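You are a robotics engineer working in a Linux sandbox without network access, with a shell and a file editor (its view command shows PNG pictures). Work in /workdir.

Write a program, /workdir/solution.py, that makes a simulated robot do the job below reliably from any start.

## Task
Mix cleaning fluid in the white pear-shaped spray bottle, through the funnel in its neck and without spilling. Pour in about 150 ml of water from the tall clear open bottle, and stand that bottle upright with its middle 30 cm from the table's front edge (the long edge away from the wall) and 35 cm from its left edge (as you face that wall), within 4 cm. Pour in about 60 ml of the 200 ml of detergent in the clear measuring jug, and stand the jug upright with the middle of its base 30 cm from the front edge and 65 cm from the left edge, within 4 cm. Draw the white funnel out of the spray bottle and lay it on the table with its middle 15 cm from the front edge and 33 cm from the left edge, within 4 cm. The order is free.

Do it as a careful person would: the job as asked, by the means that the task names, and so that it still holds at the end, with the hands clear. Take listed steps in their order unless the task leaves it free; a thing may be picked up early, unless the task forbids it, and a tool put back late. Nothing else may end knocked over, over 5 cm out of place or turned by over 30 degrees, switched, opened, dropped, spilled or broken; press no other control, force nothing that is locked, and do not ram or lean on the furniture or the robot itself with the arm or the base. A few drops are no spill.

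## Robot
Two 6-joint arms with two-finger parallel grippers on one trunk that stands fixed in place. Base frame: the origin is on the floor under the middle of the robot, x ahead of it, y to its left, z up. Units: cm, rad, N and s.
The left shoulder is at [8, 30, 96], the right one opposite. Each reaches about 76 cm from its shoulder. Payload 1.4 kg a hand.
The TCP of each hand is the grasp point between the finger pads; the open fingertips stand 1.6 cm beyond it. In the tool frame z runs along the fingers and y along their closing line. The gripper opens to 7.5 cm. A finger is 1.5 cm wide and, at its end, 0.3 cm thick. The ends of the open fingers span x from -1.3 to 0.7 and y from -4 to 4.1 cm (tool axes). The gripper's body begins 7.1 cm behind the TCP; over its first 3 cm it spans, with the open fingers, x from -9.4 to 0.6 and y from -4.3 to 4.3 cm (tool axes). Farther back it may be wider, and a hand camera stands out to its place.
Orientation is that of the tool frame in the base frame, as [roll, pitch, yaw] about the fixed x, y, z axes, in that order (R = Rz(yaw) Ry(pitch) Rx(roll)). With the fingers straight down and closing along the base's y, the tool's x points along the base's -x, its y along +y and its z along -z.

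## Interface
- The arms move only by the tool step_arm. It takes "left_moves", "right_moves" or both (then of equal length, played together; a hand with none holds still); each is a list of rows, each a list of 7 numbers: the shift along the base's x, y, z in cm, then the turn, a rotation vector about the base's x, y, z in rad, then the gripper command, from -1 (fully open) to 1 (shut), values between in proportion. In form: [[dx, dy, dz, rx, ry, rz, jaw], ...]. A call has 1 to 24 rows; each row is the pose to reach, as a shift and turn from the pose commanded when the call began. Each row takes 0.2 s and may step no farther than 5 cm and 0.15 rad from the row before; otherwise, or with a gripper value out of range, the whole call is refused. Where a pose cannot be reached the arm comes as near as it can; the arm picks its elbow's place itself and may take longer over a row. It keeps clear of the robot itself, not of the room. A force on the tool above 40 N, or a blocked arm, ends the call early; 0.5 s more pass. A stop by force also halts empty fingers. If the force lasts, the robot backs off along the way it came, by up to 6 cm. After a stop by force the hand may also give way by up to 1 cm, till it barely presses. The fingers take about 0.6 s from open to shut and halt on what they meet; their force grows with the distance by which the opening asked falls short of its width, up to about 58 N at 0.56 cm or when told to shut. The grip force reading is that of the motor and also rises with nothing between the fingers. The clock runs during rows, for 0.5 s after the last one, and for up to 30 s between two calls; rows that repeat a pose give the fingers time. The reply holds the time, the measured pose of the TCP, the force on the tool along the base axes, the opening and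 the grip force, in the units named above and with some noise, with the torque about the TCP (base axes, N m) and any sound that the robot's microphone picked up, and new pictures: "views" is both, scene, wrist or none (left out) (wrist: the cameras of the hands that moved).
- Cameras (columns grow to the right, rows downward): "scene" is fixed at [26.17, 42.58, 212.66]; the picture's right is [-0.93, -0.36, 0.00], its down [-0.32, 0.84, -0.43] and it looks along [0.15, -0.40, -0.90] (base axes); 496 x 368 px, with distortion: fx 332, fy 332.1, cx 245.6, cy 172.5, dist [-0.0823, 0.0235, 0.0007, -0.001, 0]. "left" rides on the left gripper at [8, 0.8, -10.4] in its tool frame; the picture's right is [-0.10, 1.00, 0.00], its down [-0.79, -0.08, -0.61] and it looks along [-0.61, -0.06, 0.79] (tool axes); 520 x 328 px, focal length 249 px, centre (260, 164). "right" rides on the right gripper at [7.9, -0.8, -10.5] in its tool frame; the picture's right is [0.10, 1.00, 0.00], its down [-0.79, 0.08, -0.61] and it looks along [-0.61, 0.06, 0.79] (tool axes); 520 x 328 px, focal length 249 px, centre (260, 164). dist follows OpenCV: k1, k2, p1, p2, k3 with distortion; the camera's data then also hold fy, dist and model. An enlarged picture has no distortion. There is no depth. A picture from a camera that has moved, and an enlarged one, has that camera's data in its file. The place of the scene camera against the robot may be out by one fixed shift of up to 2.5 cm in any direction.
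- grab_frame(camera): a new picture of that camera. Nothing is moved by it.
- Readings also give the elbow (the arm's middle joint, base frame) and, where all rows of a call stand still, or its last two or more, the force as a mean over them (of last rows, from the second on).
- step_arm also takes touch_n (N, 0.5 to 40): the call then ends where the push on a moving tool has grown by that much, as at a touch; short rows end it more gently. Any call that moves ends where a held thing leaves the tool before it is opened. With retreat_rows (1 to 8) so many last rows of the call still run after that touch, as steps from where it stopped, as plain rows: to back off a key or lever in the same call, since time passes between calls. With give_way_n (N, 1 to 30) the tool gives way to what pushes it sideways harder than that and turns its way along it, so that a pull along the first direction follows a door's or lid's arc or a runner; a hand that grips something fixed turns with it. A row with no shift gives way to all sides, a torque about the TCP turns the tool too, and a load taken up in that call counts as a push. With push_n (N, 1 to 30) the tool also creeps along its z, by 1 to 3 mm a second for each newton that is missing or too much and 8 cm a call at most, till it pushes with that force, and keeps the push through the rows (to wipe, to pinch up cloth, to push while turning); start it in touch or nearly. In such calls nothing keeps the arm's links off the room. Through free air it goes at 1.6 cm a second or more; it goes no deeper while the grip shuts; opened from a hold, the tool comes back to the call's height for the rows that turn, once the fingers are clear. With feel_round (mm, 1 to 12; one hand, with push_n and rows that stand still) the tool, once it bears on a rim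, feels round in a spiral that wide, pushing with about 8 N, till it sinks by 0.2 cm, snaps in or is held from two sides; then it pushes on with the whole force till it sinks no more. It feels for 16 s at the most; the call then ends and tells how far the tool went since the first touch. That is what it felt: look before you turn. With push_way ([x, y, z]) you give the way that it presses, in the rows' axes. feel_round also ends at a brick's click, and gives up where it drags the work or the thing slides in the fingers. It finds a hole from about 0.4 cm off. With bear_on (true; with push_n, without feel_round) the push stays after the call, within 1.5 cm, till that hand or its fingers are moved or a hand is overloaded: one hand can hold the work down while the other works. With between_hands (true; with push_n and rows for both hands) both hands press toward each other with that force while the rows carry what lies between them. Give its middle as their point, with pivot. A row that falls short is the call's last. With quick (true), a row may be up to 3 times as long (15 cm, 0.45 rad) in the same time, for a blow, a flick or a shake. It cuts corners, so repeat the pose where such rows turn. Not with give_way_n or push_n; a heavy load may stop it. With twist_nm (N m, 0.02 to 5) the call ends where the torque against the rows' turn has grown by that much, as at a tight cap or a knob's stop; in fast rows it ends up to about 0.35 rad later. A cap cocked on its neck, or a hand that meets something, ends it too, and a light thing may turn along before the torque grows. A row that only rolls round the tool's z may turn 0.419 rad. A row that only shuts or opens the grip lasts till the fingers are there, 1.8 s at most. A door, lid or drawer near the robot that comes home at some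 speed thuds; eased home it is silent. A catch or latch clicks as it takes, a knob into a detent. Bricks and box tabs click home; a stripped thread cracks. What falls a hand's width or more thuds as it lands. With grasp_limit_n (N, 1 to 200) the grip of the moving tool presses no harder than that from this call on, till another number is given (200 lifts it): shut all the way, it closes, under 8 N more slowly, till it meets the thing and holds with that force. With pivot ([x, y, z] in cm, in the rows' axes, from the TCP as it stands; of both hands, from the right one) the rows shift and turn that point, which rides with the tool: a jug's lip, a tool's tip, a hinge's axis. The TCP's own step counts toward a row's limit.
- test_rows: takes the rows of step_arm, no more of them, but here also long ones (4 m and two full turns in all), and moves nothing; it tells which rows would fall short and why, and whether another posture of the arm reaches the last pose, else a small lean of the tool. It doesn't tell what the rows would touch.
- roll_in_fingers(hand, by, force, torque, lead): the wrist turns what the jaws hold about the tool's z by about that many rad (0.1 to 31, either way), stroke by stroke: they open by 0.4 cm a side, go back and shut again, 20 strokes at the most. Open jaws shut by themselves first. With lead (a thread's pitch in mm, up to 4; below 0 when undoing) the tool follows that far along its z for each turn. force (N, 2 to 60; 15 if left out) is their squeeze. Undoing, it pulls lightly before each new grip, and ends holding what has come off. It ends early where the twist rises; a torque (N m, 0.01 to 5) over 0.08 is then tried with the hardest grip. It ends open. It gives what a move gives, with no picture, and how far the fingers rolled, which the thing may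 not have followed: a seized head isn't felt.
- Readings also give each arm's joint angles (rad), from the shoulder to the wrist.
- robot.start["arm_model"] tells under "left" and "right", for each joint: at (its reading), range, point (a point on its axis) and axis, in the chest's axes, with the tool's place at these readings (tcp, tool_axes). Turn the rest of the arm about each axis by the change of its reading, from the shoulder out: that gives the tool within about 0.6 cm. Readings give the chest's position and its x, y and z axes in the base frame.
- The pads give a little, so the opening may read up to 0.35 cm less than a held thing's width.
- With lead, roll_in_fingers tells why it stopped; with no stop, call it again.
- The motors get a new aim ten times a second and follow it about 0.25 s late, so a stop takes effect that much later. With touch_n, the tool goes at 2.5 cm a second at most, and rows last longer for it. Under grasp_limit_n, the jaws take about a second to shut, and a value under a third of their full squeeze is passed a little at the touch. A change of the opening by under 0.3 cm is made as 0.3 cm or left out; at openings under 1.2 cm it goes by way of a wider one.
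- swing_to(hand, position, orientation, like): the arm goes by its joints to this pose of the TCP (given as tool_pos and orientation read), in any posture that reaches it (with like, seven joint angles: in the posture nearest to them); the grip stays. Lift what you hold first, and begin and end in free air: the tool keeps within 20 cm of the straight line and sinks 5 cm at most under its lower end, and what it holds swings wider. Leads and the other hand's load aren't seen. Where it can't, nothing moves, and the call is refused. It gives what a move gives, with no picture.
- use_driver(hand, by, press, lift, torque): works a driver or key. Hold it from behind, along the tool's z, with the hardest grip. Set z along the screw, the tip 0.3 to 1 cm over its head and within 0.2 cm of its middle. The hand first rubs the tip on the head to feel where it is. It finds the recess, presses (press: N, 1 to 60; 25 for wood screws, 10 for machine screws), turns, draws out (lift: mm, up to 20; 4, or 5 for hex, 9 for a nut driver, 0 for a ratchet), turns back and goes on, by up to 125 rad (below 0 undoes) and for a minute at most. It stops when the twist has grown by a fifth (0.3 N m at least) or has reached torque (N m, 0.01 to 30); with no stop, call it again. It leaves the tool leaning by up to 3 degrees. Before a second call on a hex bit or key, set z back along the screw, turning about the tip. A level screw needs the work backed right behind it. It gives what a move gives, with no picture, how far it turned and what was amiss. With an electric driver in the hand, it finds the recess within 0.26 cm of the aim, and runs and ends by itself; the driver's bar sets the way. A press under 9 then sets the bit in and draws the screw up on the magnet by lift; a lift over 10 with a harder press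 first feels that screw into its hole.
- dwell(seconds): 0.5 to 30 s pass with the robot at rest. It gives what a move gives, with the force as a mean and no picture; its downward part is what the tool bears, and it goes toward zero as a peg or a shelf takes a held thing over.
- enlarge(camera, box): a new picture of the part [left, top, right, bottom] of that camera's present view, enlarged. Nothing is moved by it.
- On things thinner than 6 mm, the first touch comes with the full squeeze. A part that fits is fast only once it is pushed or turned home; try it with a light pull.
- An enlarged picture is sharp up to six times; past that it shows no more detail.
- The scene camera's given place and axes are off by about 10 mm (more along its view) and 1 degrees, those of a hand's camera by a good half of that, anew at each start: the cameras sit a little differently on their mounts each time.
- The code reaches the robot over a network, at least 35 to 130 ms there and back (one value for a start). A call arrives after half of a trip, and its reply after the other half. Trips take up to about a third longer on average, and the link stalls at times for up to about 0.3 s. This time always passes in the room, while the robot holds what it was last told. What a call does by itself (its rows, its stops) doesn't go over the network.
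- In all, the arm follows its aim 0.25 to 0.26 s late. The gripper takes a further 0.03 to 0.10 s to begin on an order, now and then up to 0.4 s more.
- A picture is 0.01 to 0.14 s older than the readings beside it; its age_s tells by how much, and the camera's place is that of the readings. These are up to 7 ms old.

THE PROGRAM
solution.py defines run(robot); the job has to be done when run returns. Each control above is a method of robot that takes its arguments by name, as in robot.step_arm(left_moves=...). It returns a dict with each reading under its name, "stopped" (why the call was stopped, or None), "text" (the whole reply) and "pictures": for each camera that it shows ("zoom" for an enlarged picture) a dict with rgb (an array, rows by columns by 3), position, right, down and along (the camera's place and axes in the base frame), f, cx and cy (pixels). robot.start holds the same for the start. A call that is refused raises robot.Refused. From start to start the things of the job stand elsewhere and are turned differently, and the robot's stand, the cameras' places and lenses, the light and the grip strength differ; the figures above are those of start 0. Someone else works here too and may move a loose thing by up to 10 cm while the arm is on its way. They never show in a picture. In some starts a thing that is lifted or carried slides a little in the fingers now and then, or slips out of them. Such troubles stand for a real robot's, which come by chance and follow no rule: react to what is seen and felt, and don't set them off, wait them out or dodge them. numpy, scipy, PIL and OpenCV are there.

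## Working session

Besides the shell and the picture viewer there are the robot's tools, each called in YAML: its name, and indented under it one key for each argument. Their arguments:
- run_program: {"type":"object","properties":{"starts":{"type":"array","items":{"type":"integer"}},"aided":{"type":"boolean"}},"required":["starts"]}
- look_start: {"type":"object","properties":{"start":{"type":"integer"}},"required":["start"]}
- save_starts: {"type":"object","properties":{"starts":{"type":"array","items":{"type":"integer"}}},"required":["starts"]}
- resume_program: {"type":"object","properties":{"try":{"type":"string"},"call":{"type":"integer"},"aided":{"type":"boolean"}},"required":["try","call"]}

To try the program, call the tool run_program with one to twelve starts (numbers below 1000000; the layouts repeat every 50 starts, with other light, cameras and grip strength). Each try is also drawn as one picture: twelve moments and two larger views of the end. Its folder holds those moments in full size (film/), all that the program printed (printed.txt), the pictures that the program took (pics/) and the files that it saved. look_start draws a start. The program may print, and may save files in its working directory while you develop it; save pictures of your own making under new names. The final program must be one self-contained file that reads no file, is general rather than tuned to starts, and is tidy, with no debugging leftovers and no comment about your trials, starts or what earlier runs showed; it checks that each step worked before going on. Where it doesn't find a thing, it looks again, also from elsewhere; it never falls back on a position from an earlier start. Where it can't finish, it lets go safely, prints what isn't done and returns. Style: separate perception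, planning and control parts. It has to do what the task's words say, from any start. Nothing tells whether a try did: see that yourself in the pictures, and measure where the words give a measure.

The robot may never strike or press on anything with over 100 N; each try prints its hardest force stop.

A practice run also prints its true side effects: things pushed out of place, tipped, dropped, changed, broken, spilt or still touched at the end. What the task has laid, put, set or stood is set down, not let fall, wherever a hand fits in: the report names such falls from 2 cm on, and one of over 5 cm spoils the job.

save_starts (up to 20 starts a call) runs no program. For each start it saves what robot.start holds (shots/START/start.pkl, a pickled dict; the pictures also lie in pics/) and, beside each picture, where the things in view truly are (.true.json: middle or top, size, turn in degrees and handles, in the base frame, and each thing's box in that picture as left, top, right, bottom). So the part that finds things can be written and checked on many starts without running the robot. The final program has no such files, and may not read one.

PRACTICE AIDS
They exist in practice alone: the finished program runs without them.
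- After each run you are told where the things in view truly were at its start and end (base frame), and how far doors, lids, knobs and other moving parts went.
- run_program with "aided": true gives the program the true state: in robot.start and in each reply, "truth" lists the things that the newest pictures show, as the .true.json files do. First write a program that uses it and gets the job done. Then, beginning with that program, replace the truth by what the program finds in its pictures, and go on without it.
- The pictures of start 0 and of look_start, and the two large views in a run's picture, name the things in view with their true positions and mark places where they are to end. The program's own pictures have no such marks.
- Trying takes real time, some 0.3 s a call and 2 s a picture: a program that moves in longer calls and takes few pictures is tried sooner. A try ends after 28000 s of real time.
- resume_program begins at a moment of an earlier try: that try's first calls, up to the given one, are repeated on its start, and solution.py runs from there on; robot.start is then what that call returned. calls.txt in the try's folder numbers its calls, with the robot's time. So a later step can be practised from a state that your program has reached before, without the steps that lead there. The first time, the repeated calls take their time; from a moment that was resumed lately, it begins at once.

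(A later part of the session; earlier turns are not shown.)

run_program:
  starts: [40,41,42,43,44,45,46,47,48,49]

```text
start 40: the program ran to its end; ended at 457 s after 363 calls; force stops 0; side effects: none; picture: runs/051_start40/film.png
truly, at the start (base frame, cm): water bottle middle [56.5, 24.9, 103.4], turned 11.0 degrees; spray bottle middle [58.2, -3.7, 100.2], turned -92.0 degrees; brown table top [74.5, -15.0, 92.0], turned -90.0 degrees; measuring jug middle [49.7, -25.1, 99.2], turned -170.0 degrees; funnel middle [58.2, -2.8, 109.4], turned -92.0 degrees; spray head middle [65.3, -42.0, 93.5], turned to -0.0 degrees (shut 0.0, open 360.0)
truly, at the end (base frame, cm): water bottle middle [64.5, 10.1, 103.4], turned -14.0 degrees; spray bottle middle [58.2, -3.7, 100.2], turned -91.0 degrees; brown table top [74.5, -15.0, 92.0], turned -90.0 degrees; measuring jug middle [65.0, -22.2, 99.2], turned -77.0 degrees; funnel middle [49.4, 11.0, 94.2], turned -22.0 degrees; spray head middle [65.3, -42.0, 93.5], turned to -0.0 degrees (shut 0.0, open 360.0); spray head collar middle [68.1, -39.6, 93.8], turned 130.0 degrees
truly, parts that move: spray head turns from 0 (shut) to 360 (open) degrees: -0 at the start, -0 to -0 on the way, -0 at the end; spray head trigger turns from 0 (shut) to 20 (open) degrees: -0 at the start, -0 to -0 on the way, -0 at the end; spray nozzle turns from 0 (shut) to 180 (open) degrees: 90 at the start, 90 to 90 on the way, 90 at the end; dip tube turns from 0 (shut) to 60 (open) degrees: -0 at the start, -0.4 to -0 on the way, -0.4 at the end; dip tube turns from 0 (shut) to 60 (open) degrees: -0.4 at the start, -0.4 to -0.4 on the way, -0.4 at the end; dip tube turns from 0 (shut) to 60 (open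) degrees: 0 at the start, 0 to 0 on the way, 0 at the end; dip tube turns from 0 (shut) to 60 (open) degrees: -0.6 at the start, -0.6 to -0.6 on the way, -0.6 at the end; dip tube turns from 0 (shut) to 60 (open) degrees: -0 at the start, -0 to -0 on the way, -0 at the end
Poured about 145 ml of water.
Poured about 58 ml of detergent.
All done.

start 41: the program ran to its end; ended at 428 s after 368 calls; force stops 0; side effects: none; picture: runs/051_start41/film.png
truly, at the start (base frame, cm): water bottle middle [53.0, 28.5, 103.4], turned -164.0 degrees; spray bottle middle [51.1, 2.7, 100.2], turned -8.0 degrees; brown table top [69.5, -10.0, 92.0], turned -90.0 degrees; measuring jug middle [48.6, -33.0, 99.2], turned 178.0 degrees; funnel middle [50.2, 2.8, 109.4], turned -8.0 degrees; spray head middle [60.3, -37.0, 93.5], turned to -0.0 degrees (shut 0.0, open 360.0); spray nozzle middle [62.7, -41.2, 93.0], turned to 90.0 degrees (shut 0.0, open 180.0); spray head collar middle [63.1, -34.6, 93.8], turned 130.0 degrees; spray head trigger middle [64.6, -38.3, 93.4], turned to -0.0 degrees (shut 0.0, open 20.0)
truly, at the end (base frame, cm): water bottle middle [59.2, 14.3, 103.4], turned 171.0 degrees; spray bottle middle [51.2, 2.7, 100.2], turned -10.0 degrees; brown table top [69.5, -10.0, 92.0], turned -90.0 degrees; measuring jug middle [60.1, -16.7, 99.2], turned -76.0 degrees; funnel middle [44.2, 16.4, 94.2], turned 49.0 degrees; spray head middle [60.3, -37.0, 93.5], turned to -0.0 degrees (shut 0.0, open 360.0); spray head collar middle [63.1, -34.6, 93.8], turned 130.0 degrees; spray head trigger middle [64.6, -38.3, 93.4], turned to -0.0 degrees (shut 0.0, open 20.0)
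truly, parts that move: spray head turns from 0 (shut) to 360 (open) degrees: -0 at the start, -0 to -0 on the way, -0 at the end; spray nozzle turns from 0 (shut) to 180 (open) degrees: 90 at the start, 90 to 90 on the way, 90 at the end; spray head trigger turns from 0 (shut) to 20 (open) degrees: -0 at the start, -0 to -0 on the way, -0 at the end; dip tube turns from 0 (shut) to 60 (open) degrees: -0 at the start, -0 to -0 on the way, -0 at the end; dip tube turns from 0 (shut) to 60 (open) degrees: -0.4 at the start, -0.4 to -0.4 on the way, -0.4 at the end; dip tube turns from 0 (shut) to 60 (open) degrees: -0 at the start, -0.4 to -0 on the way, -0 at the end; dip tube turns from 0 (shut) to 60 (open) degrees: 0 at the start, 0 to 0 on the way, 0 at the end; dip tube turns from 0 (shut) to 60 (open) degrees: -0 at the start, -0 to -0 on the way, -0 at the end
Poured about 148 ml of water.
Poured about 61 ml of detergent.
All done.

start 42: the program ran to its end; ended at 416 s after 348 calls; force stops 0; side effects: none; picture: runs/051_start42/film.png
truly, at the start (base frame, cm): water bottle middle [55.7, 16.2, 103.4], turned 146.0 degrees; spray bottle middle [55.0, -9.0, 100.2], turned -90.0 degrees; brown table top [74.5, -20.0, 92.0], turned -90.0 degrees; measuring jug middle [52.4, -42.2, 99.2], turned 9.0 degrees; funnel middle [55.0, -8.1, 109.4], turned -90.0 degrees; spray head middle [65.3, -47.0, 93.5], turned to -0.0 degrees (shut 0.0, open 360.0)
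truly, at the end (base frame, cm): water bottle middle [64.6, 4.8, 103.4], turned 122.0 degrees; spray bottle middle [54.9, -9.1, 100.2], turned -90.0 degrees; brown table top [74.5, -20.0, 92.0], turned -90.0 degrees; measuring jug middle [64.9, -26.7, 99.2], turned -79.0 degrees; funnel middle [49.9, 6.7, 94.2], turned 40.0 degrees; spray head middle [65.3, -47.0, 93.5], turned to -0.0 degrees (shut 0.0, open 360.0); spray head collar middle [68.1, -44.6, 93.8], turned 130.0 degrees
truly, parts that move: spray head turns from 0 (shut) to 360 (open) degrees: -0 at the start, -0 to -0 on the way, -0 at the end; spray nozzle turns from 0 (shut) to 180 (open) degrees: 90 at the start, 90 to 90 on the way, 90 at the end; spray head trigger turns from 0 (shut) to 20 (open) degrees: -0 at the start, -0 to -0 on the way, -0 at the end
Poured about 152 ml of water.
Poured about 57 ml of detergent.
All done.

start 43: the program ran to its end; ended at 202 s after 172 calls; force stops 0; side effects: none; picture: runs/051_start43/film.png
truly, at the start (base frame, cm): water bottle middle [61.8, 22.1, 103.4], turned -69.0 degrees; spray bottle middle [62.6, 7.7, 100.2], turned 171.0 degrees; brown table top [84.5, -5.0, 92.0], turned -90.0 degrees; measuring jug middle [58.5, -21.3, 99.2], turned 8.0 degrees; funnel middle [63.5, 7.6, 109.4], turned 171.0 degrees; spray head middle [75.3, -32.0, 93.5], turned to -0.0 degrees (shut 0.0, open 360.0)
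truly, at the end (base frame, cm): water bottle middle [72.7, 19.9, 103.4], turned -69.0 degrees; spray bottle middle [62.6, 7.7, 100.2], turned 171.0 degrees; brown table top [84.5, -5.0, 92.0], turned -90.0 degrees; measuring jug middle [58.5, -21.3, 99.2], turned 8.0 degrees; funnel middle [63.5, 7.6, 109.4], turned 171.0 degrees
truly, parts that move: spray head turns from 0 (shut) to 360 (open) degrees: -0 at the start, -0 to -0 on the way, -0 at the end
Trying again, as no arm has room to handle the measuring jug.
Trying again, as no arm has room to handle the measuring jug.
Trying again, as no arm has room to handle the measuring jug.
Trying again, as no arm has room to handle the measuring jug.
Trying again, as no arm has room to handle the measuring jug.
Trying again, as no arm has room to handle the measuring jug.
Trying again, as no arm has room to handle the measuring jug.
Trying again, as no arm has room to handle the measuring jug.
Trying again, as no arm has room to handle the measuring jug.
Giving up, as the measuring jug could not be dealt with.
Poured about 145 ml of water.
Poured about 0 ml of detergent.
Not done: pouring the detergent, putting the measuring jug in its place, putting the funnel in its place.

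start 44: the program ran to its end; ended at 440 s after 375 calls; force stops 0; side effects: none; picture: runs/051_start44/film.png
truly, at the start (base frame, cm): water bottle middle [58.1, 21.2, 103.4], turned -65.0 degrees; spray bottle middle [56.7, -1.7, 100.2], turned -89.0 degrees; brown table top [74.5, -15.0, 92.0], turned -90.0 degrees; measuring jug middle [56.3, -28.9, 99.2], turned 6.0 degrees; funnel middle [56.7, -0.8, 109.4], turned -89.0 degrees; spray head middle [65.3, -42.0, 93.5], turned to -0.0 degrees (shut 0.0, open 360.0)
truly, at the end (base frame, cm): water bottle middle [64.0, 10.5, 103.4], turned -106.0 degrees; spray bottle middle [56.7, -1.8, 100.2], turned -85.0 degrees; brown table top [74.5, -15.0, 92.0], turned -90.0 degrees; measuring jug middle [64.9, -22.0, 99.2], turned -67.0 degrees; funnel middle [49.5, 11.2, 94.2], turned -33.0 degrees; spray head middle [65.3, -42.0, 93.5], turned to -0.0 degrees (shut 0.0, open 360.0); spray head collar middle [68.1, -39.6, 93.8], turned 130.0 degrees; spray head trigger middle [69.6, -43.3, 93.4], turned to -0.0 degrees (shut 0.0, open 20.0)
truly, parts that move: spray head turns from 0 (shut) to 360 (open) degrees: -0 at the start, -0 to -0 on the way, -0 at the end; spray nozzle turns from 0 (shut) to 180 (open) degrees: 90 at the start, 90 to 90 on the way, 90 at the end; dip tube turns from 0 (shut) to 60 (open) degrees: -0 at the start, -0 to -0 on the way, -0 at the end; spray head trigger turns from 0 (shut) to 20 (open) degrees: -0 at the start, -0 to -0 on the way, -0 at the end; dip tube turns from 0 (shut) to 60 (open) degrees: 0 at the start, 0 to 0 on the way, 0 at the end; dip tube turns from 0 (shut) to 60 (open) degrees: -0 at the start, -0 to -0 on the way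, -0 at the end
Poured about 149 ml of water.
Poured about 59 ml of detergent.
All done.

start 45: the program ran to its end; ended at 394 s after 321 calls; force stops 0; side effects: none; picture: runs/051_start45/film.png
truly, at the start (base frame, cm): water bottle middle [53.4, 11.5, 103.4], turned -72.0 degrees; spray bottle middle [50.0, -1.3, 100.2], turned -172.0 degrees; brown table top [74.5, -15.0, 92.0], turned -90.0 degrees; measuring jug middle [46.5, -29.4, 99.2], turned -85.0 degrees; funnel middle [50.9, -1.2, 109.4], turned -172.0 degrees; spray head middle [65.3, -42.0, 93.5], turned to -0.0 degrees (shut 0.0, open 360.0); spray nozzle middle [67.7, -46.2, 93.0], turned to 90.0 degrees (shut 0.0, open 180.0)
truly, at the end (base frame, cm): water bottle middle [64.0, 9.6, 103.4], turned -83.0 degrees; spray bottle middle [50.1, -1.3, 100.2], turned -174.0 degrees; measuring jug middle [65.1, -21.9, 99.2], turned -51.0 degrees; funnel middle [49.4, 12.1, 94.2], turned 177.0 degrees; spray head middle [65.3, -42.0, 93.5], turned to -0.0 degrees (shut 0.0, open 360.0); spray head collar middle [68.1, -39.6, 93.8], turned 130.0 degrees; spray nozzle middle [67.7, -46.2, 93.0], turned to 90.0 degrees (shut 0.0, open 180.0); spray head trigger middle [69.6, -43.3, 93.4], turned to -0.0 degrees (shut 0.0, open 20.0)
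truly, parts that move: spray head turns from 0 (shut) to 360 (open) degrees: -0 at the start, -0 to -0 on the way, -0 at the end; spray nozzle turns from 0 (shut) to 180 (open) degrees: 90 at the start, 90 to 90 on the way, 90 at the end; spray head trigger turns from 0 (shut) to 20 (open) degrees: -0 at the start, -0 to -0 on the way, -0 at the end
Poured about 155 ml of water.
Poured about 57 ml of detergent.
All done.

start 46: the program ran to its end; ended at 407 s after 343 calls; force stops 0; side effects: none; picture: runs/051_start46/film.png
truly, at the start (base frame, cm): water bottle middle [51.5, 7.8, 103.4], turned 108.0 degrees; spray bottle middle [55.0, -4.0, 100.2], turned -90.0 degrees; brown table top [74.5, -15.0, 92.0], turned -90.0 degrees; measuring jug middle [52.4, -21.9, 99.2], turned 177.0 degrees; funnel middle [55.0, -3.1, 109.4], turned -90.0 degrees; spray head middle [65.3, -42.0, 93.5], turned to -0.0 degrees (shut 0.0, open 360.0)
truly, at the end (base frame, cm): water bottle middle [64.7, 10.0, 103.4], turned 104.0 degrees; spray bottle middle [55.0, -4.0, 100.2], turned -90.0 degrees; brown table top [74.5, -15.0, 92.0], turned -90.0 degrees; measuring jug middle [65.5, -22.4, 99.2], turned -76.0 degrees; funnel middle [48.8, 11.6, 94.1], turned -35.0 degrees; spray head middle [65.3, -42.0, 93.5], turned to -0.0 degrees (shut 0.0, open 360.0)
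truly, parts that move: spray head turns from 0 (shut) to 360 (open) degrees: -0 at the start, -0 to -0 on the way, -0 at the end; spray head trigger turns from 0 (shut) to 20 (open) degrees: -0 at the start, -0 to -0 on the way, -0 at the end; spray nozzle turns from 0 (shut) to 180 (open) degrees: 90 at the start, 90 to 90 on the way, 90 at the end; dip tube turns from 0 (shut) to 60 (open) degrees: -0 at the start, -0 to -0 on the way, -0 at the end; dip tube turns from 0 (shut) to 60 (open) degrees: -0.6 at the start, -0.6 to -0.6 on the way, -0.6 at the end; dip tube turns from 0 (shut) to 60 (open) degrees: -0 at the start, -0 to -0 on the way, -0 at the end
Poured about 145 ml of water.
Poured about 57 ml of detergent.
All done.

start 47: the program ran to its end; ended at 409 s after 320 calls; force stops 0; side effects: none; picture: runs/051_start47/film.png
truly, at the start (base frame, cm): water bottle middle [56.8, 18.3, 103.4], turned -165.0 degrees; spray bottle middle [55.0, -4.0, 100.2], turned -90.0 degrees; brown table top [74.5, -15.0, 92.0], turned -90.0 degrees; measuring jug middle [50.1, -24.6, 99.2], turned 89.0 degrees; funnel middle [55.0, -3.1, 109.4], turned -90.0 degrees; spray head middle [65.3, -42.0, 93.5], turned to -0.0 degrees (shut 0.0, open 360.0)
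truly, at the end (base frame, cm): water bottle middle [64.6, 10.2, 103.4], turned 174.0 degrees; spray bottle middle [55.0, -4.1, 100.2], turned -89.0 degrees; brown table top [74.5, -15.0, 92.0], turned -90.0 degrees; measuring jug middle [63.3, -19.4, 99.2], turned 145.0 degrees; funnel middle [49.2, 12.2, 94.1], turned -89.0 degrees; spray head middle [65.3, -42.0, 93.5], turned to -0.0 degrees (shut 0.0, open 360.0); spray head collar middle [68.1, -39.6, 93.8], turned 130.0 degrees
truly, parts that move: spray head turns from 0 (shut) to 360 (open) degrees: -0 at the start, -0 to -0 on the way, -0 at the end; spray nozzle turns from 0 (shut) to 180 (open) degrees: 90 at the start, 90 to 90 on the way, 90 at the end; spray head trigger turns from 0 (shut) to 20 (open) degrees: -0 at the start, -0 to -0 on the way, -0 at the end; dip tube turns from 0 (shut) to 60 (open) degrees: 0 at the start, 0 to 0 on the way, 0 at the end; dip tube turns from 0 (shut) to 60 (open) degrees: -0 at the start, -0 to -0 on the way, -0 at the end
Poured about 145 ml of water.
Poured about 59 ml of detergent.
All done.

start 48: the program ran to its end; ended at 335 s after 303 calls; force stops 0; side effects: none; picture: runs/051_start48/film.png
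truly, at the start (base frame, cm): water bottle middle [52.2, 18.1, 103.4], turned -149.0 degrees; spray bottle middle [52.1, -2.2, 100.2], turned 180.0 degrees; brown table top [74.5, -15.0, 92.0], turned -90.0 degrees; measuring jug middle [44.6, -33.1, 99.2], turned -53.0 degrees; funnel middle [53.0, -2.2, 109.4], turned 180.0 degrees; spray head middle [65.3, -42.0, 93.5], turned to -0.0 degrees (shut 0.0, open 360.0)
truly, at the end (base frame, cm): water bottle middle [64.3, 9.9, 103.4], turned -169.0 degrees; spray bottle middle [52.1, -2.2, 100.2], turned -180.0 degrees; brown table top [74.5, -15.0, 92.0], turned -90.0 degrees; measuring jug middle [64.7, -21.0, 99.2], turned -68.0 degrees; funnel middle [47.9, 11.5, 94.5], turned -163.0 degrees; spray head middle [65.3, -42.0, 93.5], turned to -0.0 degrees (shut 0.0, open 360.0); spray head collar middle [68.1, -39.6, 93.8], turned 130.0 degrees; spray nozzle middle [67.7, -46.2, 93.0], turned to 90.0 degrees (shut 0.0, open 180.0)
truly, parts that move: spray head turns from 0 (shut) to 360 (open) degrees: -0 at the start, -0 to -0 on the way, -0 at the end; spray nozzle turns from 0 (shut) to 180 (open) degrees: 90 at the start, 90 to 90 on the way, 90 at the end; spray head trigger turns from 0 (shut) to 20 (open) degrees: -0 at the start, -0 to -0 on the way, -0 at the end; dip tube turns from 0 (shut) to 60 (open) degrees: -0.4 at the start, -0.4 to -0.4 on the way, -0.4 at the end; dip tube turns from 0 (shut) to 60 (open) degrees: -0 at the start, -0 to -0 on the way, -0 at the end
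Poured about 155 ml of water.
Poured about 59 ml of detergent.
All done.

start 49: the program ran to its end; ended at 439 s after 358 calls; force stops 0; side effects: none; picture: runs/051_start49/film.png
truly, at the start (base frame, cm): water bottle middle [51.2, 18.2, 103.4], turned -78.0 degrees; spray bottle middle [52.9, 3.2, 100.2], turned 95.0 degrees; brown table top [69.5, -10.0, 92.0], turned -90.0 degrees; measuring jug middle [41.7, -19.8, 99.2], turned -172.0 degrees; funnel middle [53.0, 2.3, 109.4], turned 95.0 degrees; spray head middle [60.3, -37.0, 93.5], turned to -0.0 degrees (shut 0.0, open 360.0); spray nozzle middle [62.7, -41.2, 93.0], turned to 90.0 degrees (shut 0.0, open 180.0); spray head collar middle [63.1, -34.6, 93.8], turned 130.0 degrees; spray head trigger middle [64.6, -38.3, 93.4], turned to -0.0 degrees (shut 0.0, open 20.0)
truly, at the end (base frame, cm): water bottle middle [59.5, 14.7, 103.4], turned -93.0 degrees; spray bottle middle [52.9, 3.2, 100.2], turned 94.0 degrees; brown table top [69.5, -10.0, 92.0], turned -90.0 degrees; measuring jug middle [60.2, -16.9, 99.2], turned -75.0 degrees; funnel middle [43.4, 16.3, 94.1], turned 180.0 degrees; spray head middle [60.3, -37.0, 93.5], turned to -0.0 degrees (shut 0.0, open 360.0); spray head collar middle [63.1, -34.6, 93.8], turned 130.0 degrees; spray head trigger middle [64.6, -38.3, 93.4], turned to -0.0 degrees (shut 0.0, open 20.0)
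truly, parts that move: spray head turns from 0 (shut) to 360 (open) degrees: -0 at the start, -0 to -0 on the way, -0 at the end; spray nozzle turns from 0 (shut) to 180 (open) degrees: 90 at the start, 90 to 90 on the way, 90 at the end; spray head trigger turns from 0 (shut) to 20 (open) degrees: -0 at the start, -0 to -0 on the way, -0 at the end; dip tube turns from 0 (shut) to 60 (open) degrees: -0 at the start, -0 to -0 on the way, -0 at the end; dip tube turns from 0 (shut) to 60 (open) degrees: -0 at the start, -0 to -0 on the way, -0 at the end; dip tube turns from 0 (shut) to 60 (open) degrees: -0 at the start, -0 to -0 on the way, -0 at the end
Poured about 148 ml of water.
Poured about 60 ml of detergent.
All done.
```

```bash
cd /workdir; python - <<'E'
import numpy as np
R={40:((74.5,-15),(64.5,10.1),(65.0,-22.2,-77),(49.4,11.0)),41:((69.5,-10),(59.2,14.3),(60.1,-16.7,-76),(44.2,16.4)),
42:((74.5,-20),(64.6,4.8),(64.9,-26.7,-79),(49.9,6.7)),44:((74.5,-15),(64,10.5),(64.9,-22,-67),(49.5,11.2)),
45:((74.5,-15),(64,9.6),(65.1,-21.9,-51),(49.4,12.1)),46:((74.5,-15),(64.7,10),(65.5,-22.4,-76),(48.8,11.6)),
47:((74.5,-15),(64.6,10.2),(63.3,-19.4,145),(49.2,12.2)),48:((74.5,-15),(64.3,9.9),(64.7,-21,-68),(47.9,11.5)),
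49:((69.5,-10),(59.5,14.7),(60.2,-16.9,-75),(43.4,16.3))}
for k,(c,b,j,f) in R.items():
    c=np.array(c); a=np.array(j[:2])-1.35*np.array([np.cos(np.radians(j[2])),np.sin(np.radians(j[2]))])
    print(k,'bottle %.1f jug %.1f funnel %.1f'%(np.linalg.norm(b-c-(-10.5,25)),np.linalg.norm(a-c-(-10.5,-5)),np.linalg.norm(f-c-(-25.5,27))))
E
cat dev/src/50_planning.py
```

```text
40 bottle 0.5 jug 1.1 funnel 1.1
41 bottle 0.7 jug 0.9 funnel 0.6
42 bottle 0.6 jug 0.7 funnel 0.9
44 bottle 0.5 jug 0.8 funnel 0.9
45 bottle 0.4 jug 0.9 funnel 0.4
46 bottle 0.7 jug 1.6 funnel 0.4
47 bottle 0.6 jug 0.4 funnel 0.3
48 bottle 0.3 jug 0.3 funnel 1.2
49 bottle 0.6 jug 1.0 funnel 0.9
# ----------------------------------------------------------------------------------------------
# Planning: free space and routes
# ----------------------------------------------------------------------------------------------

TOO_RISKY = 20.0


def tool_pose(position, azimuth, pitch):
    """The tool pointing toward the azimuth and down by the pitch, with its camera under it."""
    return make_pose(position) @ turn(z=azimuth) @ turn(y=np.pi / 2 + pitch)


def rest_pose(side):
    return tool_pose((29, 38 * SIDES[side], 113), 17 * DEG * SIDES[side], 20 * DEG)


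def lookout_pose(side, table):
    """A pose from which the hand's camera overlooks the table."""
    position = np.array([24, 28 * SIDES[side], 112.0])
    azimuth = bearing(apply(table, (25, -50, 0)) - position)
    return tool_pose(position + 6 * heading(azimuth), np.clip(azimuth, -40 * DEG, 40 * DEG), 55 * DEG)


def clearance(balls, obstacles):
    """For each set of balls in a stack, the narrowest gap to the obstacles."""
    flat = balls.reshape(-1, 4)
    gaps = (cdist(flat[:, :3], obstacles[:, :3]) - obstacles[:, 3]).min(1, initial=99) - flat[:, 3]
    return gaps.reshape(balls.shape[:-1]).min(-1)


def shortfall(value, enough):
    return np.maximum(1 - value / enough, 0) ** 2


class Space:
    """The room that one arm has, with a given opening and maybe a thing in its fingers."""

    def __init__(self, world, arm, opening, thing=None, hold=None):
        self.arm = arm
        self.obstacles = world.balls(arm, thing)
        self.clutter, self.blind_spots = world.clutter, world.blind_spots
        self.hand = hand_balls(opening)
        self.cargo, self.load = np.zeros((0, 4)), np.zeros(4)
        if thing and hold is not None:
            self.cargo = place_balls(inverse(hold), thing.balls)
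            self.load = place_balls(inverse(hold), thing.usual_load[None])[0]

    def risk(self, poses):
        """For each pose of the tool: 0 where all is wide, more near things and where the arm is strained."""
        flat = poses.reshape(-1, 4, 4)
        joints, room = joints_for(self.arm.side, self.arm.to_reading(flat))
        risks = np.full(len(flat), np.inf)
        reachable = np.flatnonzero(room > 0.04)
        for first in range(0, len(reachable), 200):
            part = reachable[first:first + 200]
            links = arm_balls(self.arm.side, joints[part]) + np.r_[self.arm.bias[:2], 0, 0]
            own = np.concatenate([place_balls(flat[part], self.hand), links], 1)
            balls = np.concatenate([own, place_balls(flat[part], self.cargo)], 1)
            gap, height = clearance(balls, self.obstacles), (own[..., 2] - own[..., 3]).min(1) - TABLE_HEIGHT
            sinks = np.linalg.norm(droop(self.arm.side, joints[part], self.load), axis=1)
            risks[part] = (6 * shortfall(gap, 4) + 20 * shortfall(gap, 0.6) + 25 * shortfall(height, 2)
                           + 3 * shortfall(room[part], 0.3) + 3 * np.maximum(sinks - MOST_LEAD + 0.5, 0) ** 2
                           + 2 * np.minimum(shortfall(clearance(balls, self.clutter), 2), 3))
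        return risks.reshape(poses.shape[:-2])

    def blindness(self, poses):
        """For each pose of the tool, a cost if the camera has failed to see from about there."""
        eyes = (poses @ self.arm.camera.mount)[..., None, :3, 3]
        return 6.0 * (np.linalg.norm(eyes - self.blind_spots, axis=-1) < 6).sum(-1)

    def route(self, start, goal):
        """Poses by which straight moves lead from start to goal."""
        rng, count = np.random.default_rng(0), 250
        steps = np.clip(rng.uniform(-0.2, 1.2, (count, 1)), 0, 1) * difference(goal, start)
        vias = nudge(steps, start[:3, 3]) @ start
        scale = rng.uniform(0.2, 1, count)
        vias[:, :3, :3] = turn(z=rng.normal(0, 20 * DEG, count) * scale)[:, :3, :3] @ vias[:, :3, :3]
        vias[:, :3, 3] += rng.uniform((-24, -16, -3), (6, 16, 22), (count, 3)) * scale[:, None]
        if not len(self.cargo):
            ends = joints_for(self.arm.side, self.arm.to_reading(np.array([start, goal])))[0]
            joints = np.linspace(*ends, 20) + rng.normal(0, 0.12, (20, 6))
            vias[:20] = self.arm.to_place(skeleton(self.arm.side, joints)[2])
        cargo = place_balls(vias, self.cargo)
        aloft = (cargo[..., 2] - cargo[..., 3]).min(1, initial=999) > TABLE_HEIGHT + LIFT - 0.5
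        nodes = np.concatenate([[start, goal], vias[aloft & (self.risk(vias) < 2)][:60]])
        limit = max(TOO_RISKY, np.nan_to_num(self.risk(nodes[:2]), posinf=0).max() + 1)
        costs = 6 + cdist(nodes[:, :3, 3], nodes[:, :3, 3]) + 10 * cdist(*[nodes[:, :3, :3].reshape(-1, 9)] * 2)
        checked = set()
        while True:
            lengths, previous = dijkstra(costs, indices=0, return_predecessors=True)
            if not np.isfinite(lengths[1]):
                raise Trouble(f"there is no free way for the {self.arm.side} arm")
            path = [1]
            while path[0]:
                path.insert(0, previous[path[0]])
            legs = set(zip(path, path[1:])) - checked
            if not legs:
                return nodes[path[1:]]
            for a, b in legs:
                risks = self.risk(between(nodes[a], nodes[b]))
                costs[a, b] = costs[b, a] = costs[a, b] + 4 * risks.sum() if risks.max() < limit else np.inf
                checked |= {(a, b), (b, a)}


# ----------------------------------------------------------------------------------------------
# Planning: grips, places and pours
# ----------------------------------------------------------------------------------------------

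# way: poses of the tool in the thing's frame; it looks from the first two and shuts at the last.
# widths: between which openings the fingers halt if they have the thing.
Grip = namedtuple("Grip", "way opening force widths")
Choice = namedtuple("Choice", "cost arm grip place target")

# While a vessel tips, its lip stays this far short of the funnel's middle and this far over its rim.
POUR_WAYS = {
    BOTTLE: {"tilt": [0, 25, 45, 58, 72, 90], "short": [11, 6.5, 3, 1.5, 1, 1], "over": [6, 8, 9, 7, 4.5, 3.5]},
    JUG: {"tilt": [0, 25, 45, 60, 80], "short": [10.5, 6.5, 3.5, 1.6, 1.4], "over": [4, 5, 6.5, 5, 4]},
}
WATCH_TILT = 45 * DEG


def side_grips(vessel):
    """Grips from which a roll of the wrist tips the vessel, to the left or to the right."""
    for azimuth in (-np.pi / 2, np.pi / 2):
        if vessel is BOTTLE:
            way = [tool_pose(height * UP - back * heading(azimuth), azimuth, pitch * DEG)
                   for back, height, pitch in ((14.5, 13.5, 28), (6.5, 12.2, 11), (-0.6, 11.7, 11))]
            yield Grip(np.array(way), FULL_OPENING, 200, (5.0, 6.2))
        else:
            way = [tool_pose([-9.55, 0, height] - back * heading(azimuth), azimuth, pitch * DEG)
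                   for back, height, pitch in ((10, 11, 28), (4.5, 8.7, 20), (0, 8.7, 20))]
            yield Grip(np.array(way), 3.2, 200, (0.6, 1.6))


def rim_grips(thing):
    """Grips that come down astride the rim, leaning as the wall flares, away from a spout, handle or tab."""
    if thing is JUG:
        angles, radius, force, widths = np.r_[45:150:10, -45:-150:-10], 5.85, 200, (0.15, 1.3)
        ways = [((9, 19.5, 33), (-0.3, 17.3, 33), (-0.3, 13.2, 35))]
    else:
        angles, radius, force, widths = np.r_[40:321:10], 4.65, 20, (0.08, 1.1)
        ways = [((8, 12.8, 24), (0.4, 12.2, 21), (0.4, 9.8, 27)), ((8, 12.4, 17), (0.4, 11.9, 14), (0.4, 9.6, 20))]
    for angle, quarter in lattice(angles, [-90, 90]) * DEG:
        for stops in ways:
            way = [turn(z=angle) @ shift(radius, -back * np.sign(quarter), height) @ turn(y=5 * DEG)
                   @ tool_pose((0, 0, 0), quarter, pitch * DEG) for back, height, pitch in stops]
            yield Grip(np.array(way), 3.0, force, widths)


def stem_grips():
    """Grips for a funnel that stands on its mouth."""
    for azimuth in np.arange(0, 360, 15) * DEG:
        way = [tool_pose(height * UP - back * heading(azimuth), azimuth, 35 * DEG)
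               for back, height in ((10, 12), (4, 9), (0, 7.8))]
        yield Grip(inverse(FUNNEL_UPTURNED) @ np.array(way), 4.0, 20, (0.5, 1.8))


def handling_costs(world, arm, thing, grip, places, stops=3):
    """The risk of taking the thing from each of these places, or (by two stops of the way) of leaving it there."""
    hold = grip.way[-1]
    space, ways = Space(world, arm, grip.opening, thing), places[:, None] @ grip.way[-stops:]
    empty = space.risk(ways).max(1) + space.blindness(ways[:, :2]).max(1) * (stops > 2)
    laden = np.full(len(places), np.inf)
    open_to = empty < TOO_RISKY
    lifted = shift(z=np.array([0, LIFT])) @ places[open_to, None] @ hold
    laden[open_to] = Space(world, arm, np.mean(grip.widths), thing, hold).risk(lifted).max(1)
    slant = wrap(bearing((places @ hold)[:, :3, 2]) - bearing(places[:, :3, 3] - shoulder_of(arm.side)))
    return np.maximum(empty, laden) + 0.5 * slant ** 2


def plan_put(world, arm, thing, grip, goal):
    """The cheapest pose in which to leave the thing at the goal, and its cost."""
    offsets = np.r_[[[0, 0, 0]], 1.5 * heading(np.arange(0, 360, 60) * DEG)]
    resting = np.eye(4)[None]
    if thing is FUNNEL:     # on its side, with the tab where it keeps the funnel from rolling, or on its mouth
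        resting = np.r_[FUNNEL_LYING @ turn(z=np.array([-46, 46]) * DEG), [FUNNEL_UPTURNED]]
        resting = make_pose(-apply(resting, FUNNEL_MIDDLE) * [1, 1, 0]) @ resting
    offset, yaw, rest = lattice(range(len(offsets)), range(0, 360, 10), range(len(resting))).T
    places = standing(np.c_[goal[:2] + offsets[offset, :2], yaw * DEG]) @ resting[rest]
    costs = handling_costs(world, arm, thing, grip, places, 2) + 1.0 * (offset > 0)
    return places[costs.argmin()], costs.min()


def pour_poses(sprayer, vessel, stance, tilts):
    """Poses of the vessel as it tips over the funnel.

    The stance is the direction it tips to, and a bank about its own axis, which saves reach.
    """
    way, (direction, bank) = POUR_WAYS[vessel], stance
    short, over = (np.interp(np.divide(tilts, DEG), way["tilt"], way[key]) for key in ("short", "over"))
    lip = make_pose(sprayer[:3, 3] + SPRAYER_TOP * UP) @ turn(z=direction) @ shift(-short, 0, over)
    return lip @ turn(y=tilts) @ make_pose(-vessel.lip) @ turn(z=bank)


def gauge_pose(upright, volume):
    """The hand leans the bottle till its camera, looking up at the water's surface, sees the table mirrored there."""
    return upright @ turn(y=-np.interp(volume, [120, 270], [15, 0]) * DEG)


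def plan_gauges(world, arm, upright, volume):
    """Poses in which to try to read the bottle's level, best with nothing behind the bottle."""
    yaws = span(40, 10) * DEG
    turned = nudge(np.c_[np.zeros((len(yaws), 5)), yaws], upright[:3, 3]) @ upright
    space = Space(world, arm, arm.opening, BOTTLE, arm.hold)
    risks = space.risk(np.array([turned, gauge_pose(turned, volume - 70)])).max(0)
    on_the_way = (yaws * yaws[:, None] >= 0) & (np.abs(yaws) <= np.abs(yaws[:, None]))
    behind = place_balls(standing(np.c_[turned[:, :2, 3], bearing(turned[:, :3, 2])]),
                         lattice(np.arange(10, 50, 5.0), [0], [8], [0]))
    costs = (np.where(on_the_way, risks, 0).max(1) + 2 * yaws ** 2
             + 3 * np.minimum(shortfall(clearance(behind, space.obstacles), 7), 1))
    poses = turned[best_apart(-np.minimum(costs, 1e3 + yaws ** 2), yaws[:, None], 2, 15 * DEG)]
    poses = poses[:1 + (space.risk(between(*poses)).max() < TOO_RISKY / 2)]
    return [*gauge_pose(poses, volume), gauge_pose(poses[0], volume - 70), gauge_pose(poses[0], volume + 70)]


def pour_tilts(vessel, kept):
    return np.linspace(0, vessel.tilt_keeping(kept) + 5 * DEG, 10)


def plan_pour(world, arm, vessel, grip, kept):
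    """The cheapest stance in which to tip the vessel till it keeps this much, and its cost."""
    stances = lattice(np.arange(0, 360, 8), span(24, 6)) * DEG
    poses = pour_poses(world.places[SPRAYER], vessel, stances.T[..., None], pour_tilts(vessel, kept)) @ grip.way[-1]
    costs = 0.5 * (1 + SIDES[arm.side] * np.sin(stances[:, 0]) + np.cos(stances[:, 0]) ** 2)
    costs += (2 if vessel.round else 20) * stances[:, 1] ** 2
    if vessel is BOTTLE:    # it has to be gauged, and the wrist is not to hide it from the other hand
        poses = np.concatenate([poses, gauge_pose(poses[:, :1], kept)], 1)
        costs += 2.5 * np.maximum(SIDES[arm.side] * bearing(poses[:, 0, :3, 2]) + 15 * DEG, 0)
    risks = Space(world, arm, np.mean(grip.widths), vessel, grip.way[-1]).risk(poses)
    costs += risks.max(1) + 0.3 * risks.mean(1)
    return stances[costs.argmin()], costs.min()


def pouring_grips(world, vessel, kept, goal):
    """The arms and grips with which the vessel can be poured from (if kept is given) and stood at its goal."""
    for arm in world.arms:
        for grip in side_grips(vessel):
            cost = plan_put(world, arm, vessel, grip, goal)[1]
            if kept is not None:
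                cost += plan_pour(world, arm, vessel, grip, kept)[1]
            if cost < TOO_RISKY:
                yield arm, grip, cost


def cheapest(choices, what):
    best = min(choices, key=lambda choice: choice.cost, default=None)
    if best is None or not best.cost < 2 * TOO_RISKY:
        raise Trouble(f"no arm has room to {what}")
    return best


def pick_choices(world, vessel, grips):
    """Ways to take the vessel, as it stands, with one of the pouring grips."""
    places = world.places[vessel] @ turn(z=np.arange(0, 360 if vessel.round else 1, 5) * DEG)
    for arm, grip, later in grips:
        costs = handling_costs(world, arm, vessel, grip, places)
        if costs.min() < TOO_RISKY:
            yield Choice(costs.min() + later, arm, grip, places[costs.argmin()], None)


def turn_choices(world, grips):
    """Ways to take the jug by its rim and stand it where its handle is within reach, or nearer to that."""
    place, yaws = world.places[JUG], np.arange(0, 360, 12) * DEG
    spots = lattice(world.table[0, 3] + np.arange(12, 27, 3.5), place[1, 3] + span(12, 4))
    targets = standing(np.c_[np.repeat(spots, len(yaws), 0), np.tile(yaws, len(spots))])
    later = np.full((len(spots), len(yaws)), np.inf)
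    for arm, grip, cost in grips:
        costs = handling_costs(world, arm, JUG, grip, targets).reshape(later.shape)
        later = np.minimum(later, cost + ndimage.maximum_filter1d(costs, 3, mode="wrap"))
    apart = np.abs(wrap(yaws[:, None] - yaws))
    later = (later[:, None] + 4 * (apart > 0.01) + 2 * apart).min(2).ravel()
    later += 0.05 * np.linalg.norm(targets[:, :3, 3] - place[:3, 3], axis=1)
    for grip in rim_grips(JUG):
        for arm in world.arms:
            first = handling_costs(world, arm, JUG, grip, place[None])[0]
            if first < TOO_RISKY:
                costs = 3 + first + later + handling_costs(world, arm, JUG, grip, targets, 2)
                yield Choice(costs.min(), arm, grip, place, targets[costs.argmin()])


def plan_vessel(world, vessel, kept, goal):
    """How to take the vessel. Where the choice has a target, it is only to be stood there for a better grip."""
    grips = list(pouring_grips(world, vessel, kept, goal))
    choices = list(pick_choices(world, vessel, grips))
    easy = min((cost for _, _, cost in grips), default=0) + 3
    if vessel is JUG and grips and not any(choice.cost < easy for choice in choices):
        choices += turn_choices(world, grips)
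    return cheapest(choices, f"handle the {vessel.name}")


def draw_poses(seated, arm, lean):
    """Poses of the funnel on its way up through the neck. Leaning it toward the arm saves reach."""
    axis = np.cross(UP, unit((shoulder_of(arm.side) - seated[:3, 3]) * [1, 1, 0]))
    rises, shares = np.array([1.2, 2.5, 4.0, 6.0]), np.array([0.2, 0.5, 0.8, 1.0])
    leaning = nudge(np.c_[np.zeros((4, 3)), lean * shares[:, None] * axis], apply(seated, (16.5 - FUNNEL_SEAT) * UP))
    return leaning @ shift(z=rises) @ seated


def draw_choices(world, goal):
    """Ways to take the funnel and draw it out, such that it can be laid at its goal."""
    seated = world.places[SPRAYER] @ shift(z=FUNNEL_SEAT)
    leans = np.array([0, 8, 16, 24]) * DEG
    for arm in world.arms:
        space = Space(world, arm, 3.0, SPRAYER)
        draws = np.array([draw_poses(seated, arm, lean) for lean in leans])
        for grip in rim_grips(FUNNEL):
            way = seated @ grip.way
            costs = (space.risk(way).max() + space.blindness(way[:2]).max() + 8 * (way[-1, 2, 2] + 0.5)
                     + space.risk(draws @ grip.way[-1]).max(1) + 3 * leans)
            if costs.min() < TOO_RISKY:
                cost = costs.min() + plan_put(world, arm, FUNNEL, grip, goal)[1]
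                yield Choice(cost, arm, grip, seated, leans[costs.argmin()])


def pick_up_choices(world, goal):
    """Ways to take the funnel from the table, such that it can be laid at its goal."""
    place = world.places[FUNNEL]
    for arm in world.arms:
        for grip in [*rim_grips(FUNNEL), *stem_grips()]:
            cost = handling_costs(world, arm, FUNNEL, grip, place[None])[0]
            if cost < TOO_RISKY:
                yield Choice(cost + plan_put(world, arm, FUNNEL, grip, goal)[1], arm, grip, place, None)


def plan_watch(world, watcher, arm, stance, volume, kept):
    """A pose from which the free hand's camera sees the spray bottle and the liquid in the vessel over it."""
    vessel, sprayer = arm.held, world.places[SPRAYER]
    way = pour_poses(sprayer, vessel, stance, np.r_[WATCH_TILT, pour_tilts(vessel, kept)[::3]])
    swept = [arm.balls(pose @ arm.hold) for pose in way]
    space = Space(world, watcher, FULL_OPENING)
    space.obstacles = np.concatenate([space.obstacles, *swept, *place_balls(way, vessel.balls)]) + [0, 0, 0, 2]
    surface = apply(way[0], vessel.filled(volume, way[0, 2, :3])[-2000::100])
    marks = surface if vessel is JUG else apply(way[0], lattice([-2, 2], [-2, 2], [0, 3, 20, 23]))
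    sights = [(marks, 10, [vessel]), (apply(way[0], vessel.balls[:, :3]), 10, [vessel]),
              (apply(sprayer, lattice([-3, 3], [-3, 3], np.linspace(0, SPRAYER_TOP, 6))), 8, [SPRAYER])]
    target = (apply(way[0], vessel.middle) + apply(sprayer, SPRAYER.middle)) / 2
    eyes = lattice(range(14, 48, 5), target[1] + SIDES[watcher.side] * np.arange(0, 50, 5), range(104, 120, 5))
    rays = unit(target - eyes)
    rolls, leads = lattice(span(90, 30), [16, 22, 30]).T * DEG
    aimed = tool_pose(eyes, bearing(rays), -np.arcsin(rays[:, 2]))[:, None]
    poses = aimed @ turn(z=rolls) @ turn(y=leads) @ make_pose(-watcher.camera.mount[:3, 3])
    costs = space.risk(poses) + space.blindness(poses)
    costs += ((4 if vessel is JUG else 1.5) * (rays @ heading(stance[0])) ** 2
              + 0.005 * (eyes[:, 2] - surface[0, 2]) ** 2
              + 0.004 * (np.linalg.norm(target - eyes, axis=1) - 36) ** 2)[:, None]
    for points, weight, but in sights:
        blockers = np.r_[swept[0], world.balls(arm, watcher, *but)] + [0, 0, 0, 0.6]
        seen = watcher.camera.covers(apply(inverse(poses), points)) & in_sight(eyes, points, blockers)[:, None]
        costs += weight * (1 - seen.mean(2))
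    if not np.isfinite(costs.min()):
        raise Trouble(f"the {watcher.side} hand has no place to watch from")
    return poses.reshape(-1, 4, 4)[costs.argmin()]


def in_sight(eyes, points, balls):
    """For each eye and each point: whether no ball lies between them."""
    rays, centres = points - eyes[:, None], balls[:, :3] - eyes[:, None]
    along = np.clip(rays @ np.swapaxes(centres, 1, 2) / dot(rays, rays)[..., None], 0, 1)
    return (np.linalg.norm(along[..., None] * rays[:, :, None] - centres[:, None], axis=-1) > balls[:, 3]).all(2)
```

View /workdir/runs/051_start43/film.png

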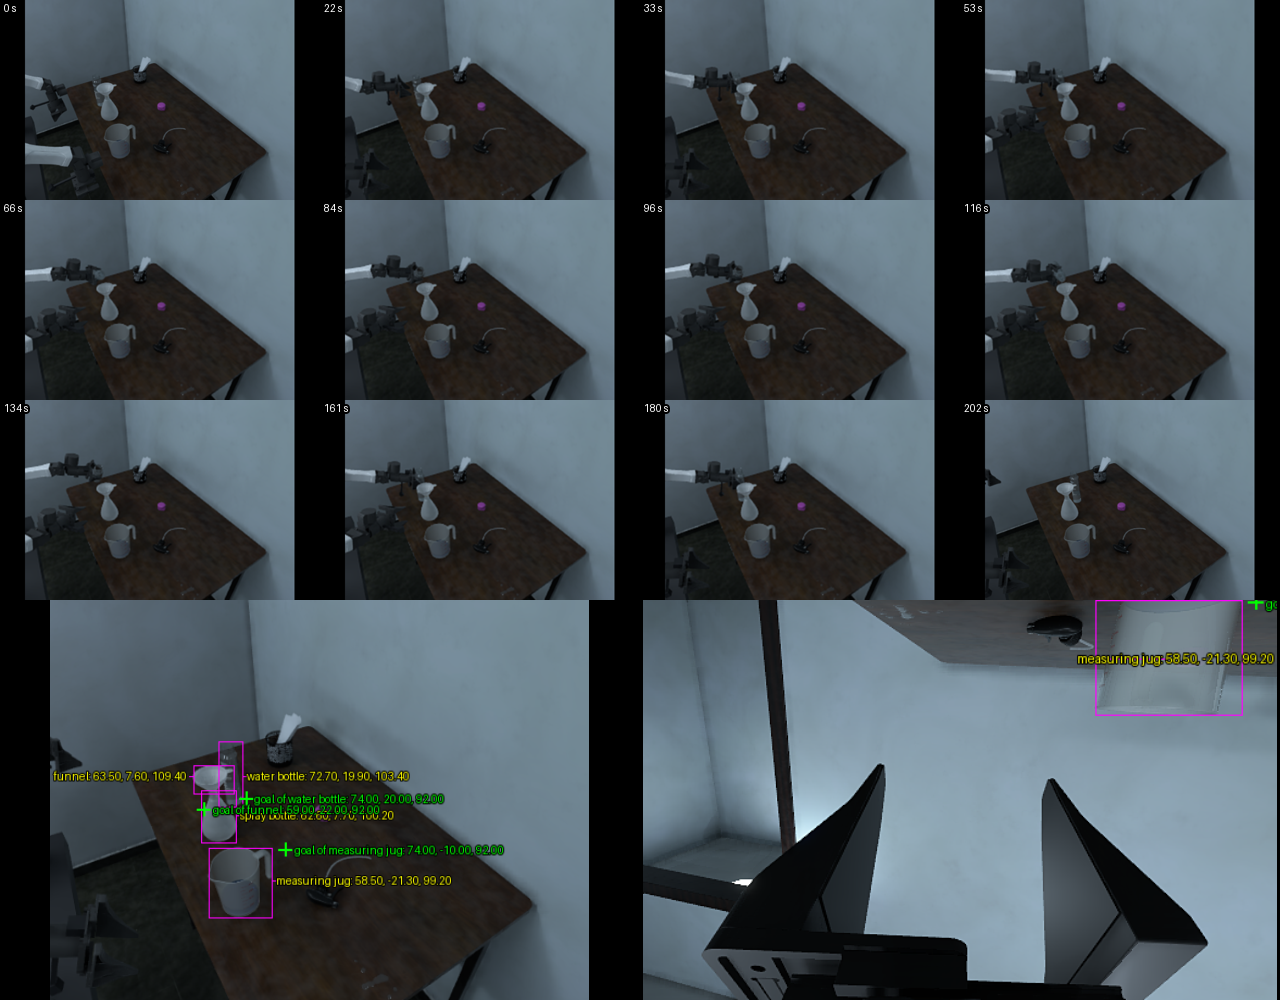

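```bash
cd /workdir/dev; ls -t *.py | head -60; grep -l "plan_vessel" *.py; cat src/38_world.py | sed -n 1,110p
```

```text
x_move2.py
debug.py
t_roll8.py
t_roll7.py
t_roll6.py
t_roll5.py
t_roll4.py
t_roll3.py
t_roll2.py
t_roll.py
t_settle.py
t_scale2.py
t_scale.py
x_jugonly.py
x_scale.py
t_jug6.py
x_lean.py
t_jug5.py
t_jug4.py
x_turn.py
t_jug3.py
t_jug2.py
t_jug.py
t_watch.py
x_first.py
x_move.py
t_dose.py
x_funnel.py
t_hold.py
t_half.py
t_bias.py
t_prof5.py
t_prof4.py
t_prof3.py
t_prof2.py
t_close.py
t_prof.py
t_q.py
t_crease.py
e7.py
t_plan.py
e6.py
x_block2.py
x_press.py
x_block.py
x_jug.py
e5.py
w.py
s.py
e4.py
x_dip.py
e3.py
flow.py
x_flow.py
e2.py
e1.py
g3.py
sh.py
sol_015.py
show.py
sol_015.py
t_plan.py
t_q.py
t_watch.py
x_first.py
x_move.py
# ----------------------------------------------------------------------------------------------
# Perception: where everything is
#
# Places are kept in the scene camera's frame. Each arm has a bias that leads from its readings to
# that frame; it is renewed whenever the hand's camera sees a thing whose place is known.
# ----------------------------------------------------------------------------------------------

# Fits better than these are trusted.
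SURE = {SPRAYER: 0.62, BARE_SPRAYER: 0.55, JUG: 0.55, BOTTLE: 0.42, FUNNEL: 0.7}
SURE_FROM_HAND = 0.36
CLEARLY_BETTER = 0.06   # a fit has to be this much better than what is believed to replace it


class World:
    """The table, the things on it, and the looks that keep their places up to date."""

    def __init__(self, link, arms):
        self.scene = SceneCamera(link)
        self.arms = arms
        self.table = None
        self.places = {}                        # the poses of the things that are not in a hand
        self.clutter = np.zeros((0, 4))
        self.blind_spots = np.zeros((0, 3))     # places from which a hand's camera failed to see
        self.doubted = False                    # whether the first look from a hand has been put off once

    def balls(self, *but):
        """Balls that fill the things and the arms, but for those named."""
        places = {**self.places, **{arm.held: arm.held_place for arm in self.arms if arm.held}}
        parts = [place_balls(place, thing.balls) for thing, place in places.items() if thing not in but]
        return np.concatenate([np.zeros((0, 4)), *parts, *(arm.balls() for arm in self.arms if arm not in but)])

    def _hide_others(self, picture, camera, point, *but):
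        """Leaves out of the picture whatever is in front of the point."""
        balls = place_balls(inverse(camera), self.balls(*but) + [0, 0, 0, 0.4])
        picture.hide_balls(balls[np.linalg.norm(balls[:, :3], axis=1) < np.linalg.norm(point - camera[:3, 3])])

    def _free_spots(self, thing):
        """All spots on the near part of the table that no other thing takes."""
        spots = apply(self.table, lattice(np.arange(1, 50, 0.5), np.arange(-110, -2, 0.5), [0]))[:, :2]
        for other, place in self.places.items():
            if other is not thing:
                spots = spots[np.linalg.norm(spots - apply(place, other.middle)[:2], axis=1) > 6]
        return spots

    # From the scene camera

    def survey(self, things):
        """Looks the whole table over for these things; returns those that were not seen."""
        panorama, camera = self.scene.panorama(), self.scene.pose
        if self.table is None:
            self.table, camera = self.scene.find_table(panorama), self.scene.pose
        unseen = []
        for thing in things:
            panorama.hide_balls(place_balls(inverse(camera), self.balls(thing)))
            if not self.refresh(thing, find_on_table(panorama, camera, thing, self._free_spots(thing))[0]):
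                unseen.append(thing)
        panorama.hide_balls(place_balls(inverse(camera), self.balls() + [0, 0, 0, 2.5]))
        self.clutter = self.scene.find_clutter(panorama, self.table)
        return unseen

    def _close_up(self, thing, place, reach):
        picture = self.scene.close_up(apply(place, thing.middle), 14 + reach)
        self._hide_others(picture, self.scene.pose, place[:3, 3], thing)
        return picture

    def refresh(self, thing, guess=None):
        """Looks closely for a thing at a guessed place, or where it was and around there; tells whether it was seen."""
        known, guess = guess is None, self.places[thing] if guess is None else guess
        camera, middle = self.scene.pose, apply(guess, thing.middle)[:2]
        picture, view = self._close_up(thing, guess, 2), inverse(camera) @ guess
        share = share_shown(picture, thing.outline, view)
        if share < 0.35:
            return False
        place, quality = find_on_table(picture, camera, thing, middle + lattice(span(2, 0.35), span(2, 0.35)))
        if quality > SURE[thing]:
            self.places[thing] = self._least_change(picture, thing, place, share) if known else place
            return True
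        return known and share > 0.6 and self.look_around(thing)

    def look_around(self, thing):
        """Looks for a thing wherever it may have been moved to; tells whether it was seen at a new place."""
        camera, middle = self.scene.pose, apply(self.places[thing], thing.middle)[:2]
        picture = self._close_up(thing, self.places[thing], 12)
        picture.hide_balls(place_balls(inverse(camera), self.balls(thing)))
        place, quality = find_on_table(picture, camera, thing, middle + lattice(span(12, 0.35), span(12, 0.35)))
        elsewhere = np.linalg.norm(apply(place, thing.middle)[:2] - middle) > 1.2
        return elsewhere and quality > 0.8 * SURE[thing] and self.refresh(thing, place)

    def look_afresh(self, thing):
        """Takes a thing on the table to be just as it shows, however little that differs from what was believed."""
        if thing in self.places:
            self.refresh(thing, self.places[thing])

    def _least_change(self, picture, thing, seen, share):
        """A thing is believed to have shifted or turned only if enough of it shows, and that fits clearly better."""
        def quality(place):
            return agreement_near(picture, thing.outline, inverse(self.scene.pose) @ place, thing.middle)

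        old, best = self.places[thing], quality(seen)
        shifted, far = make_pose((seen - old)[:3, 3]) @ old, moved(seen, old) > 1.2
        for place, least_share, margin in ((old, 0.8, CLEARLY_BETTER), (shifted, 0.97, 0.04)):
            hidden = share < least_share and not far
            if hidden or best < quality(place) + margin:
                return place
        return shifted if thing.round else seen

    def find_drop(self, arm):
        """How much lower than expected the thing hangs that an arm has just lifted."""
        thing, place = arm.held, arm.held_place
        picture, view = self._close_up(thing, place, 2), inverse(self.scene.pose)
```

save_starts:
  starts: [43]

```text
shots/43: start.pkl, pics/000_scene.true.json, pics/000_right.true.json, pics/000_left.true.json
```

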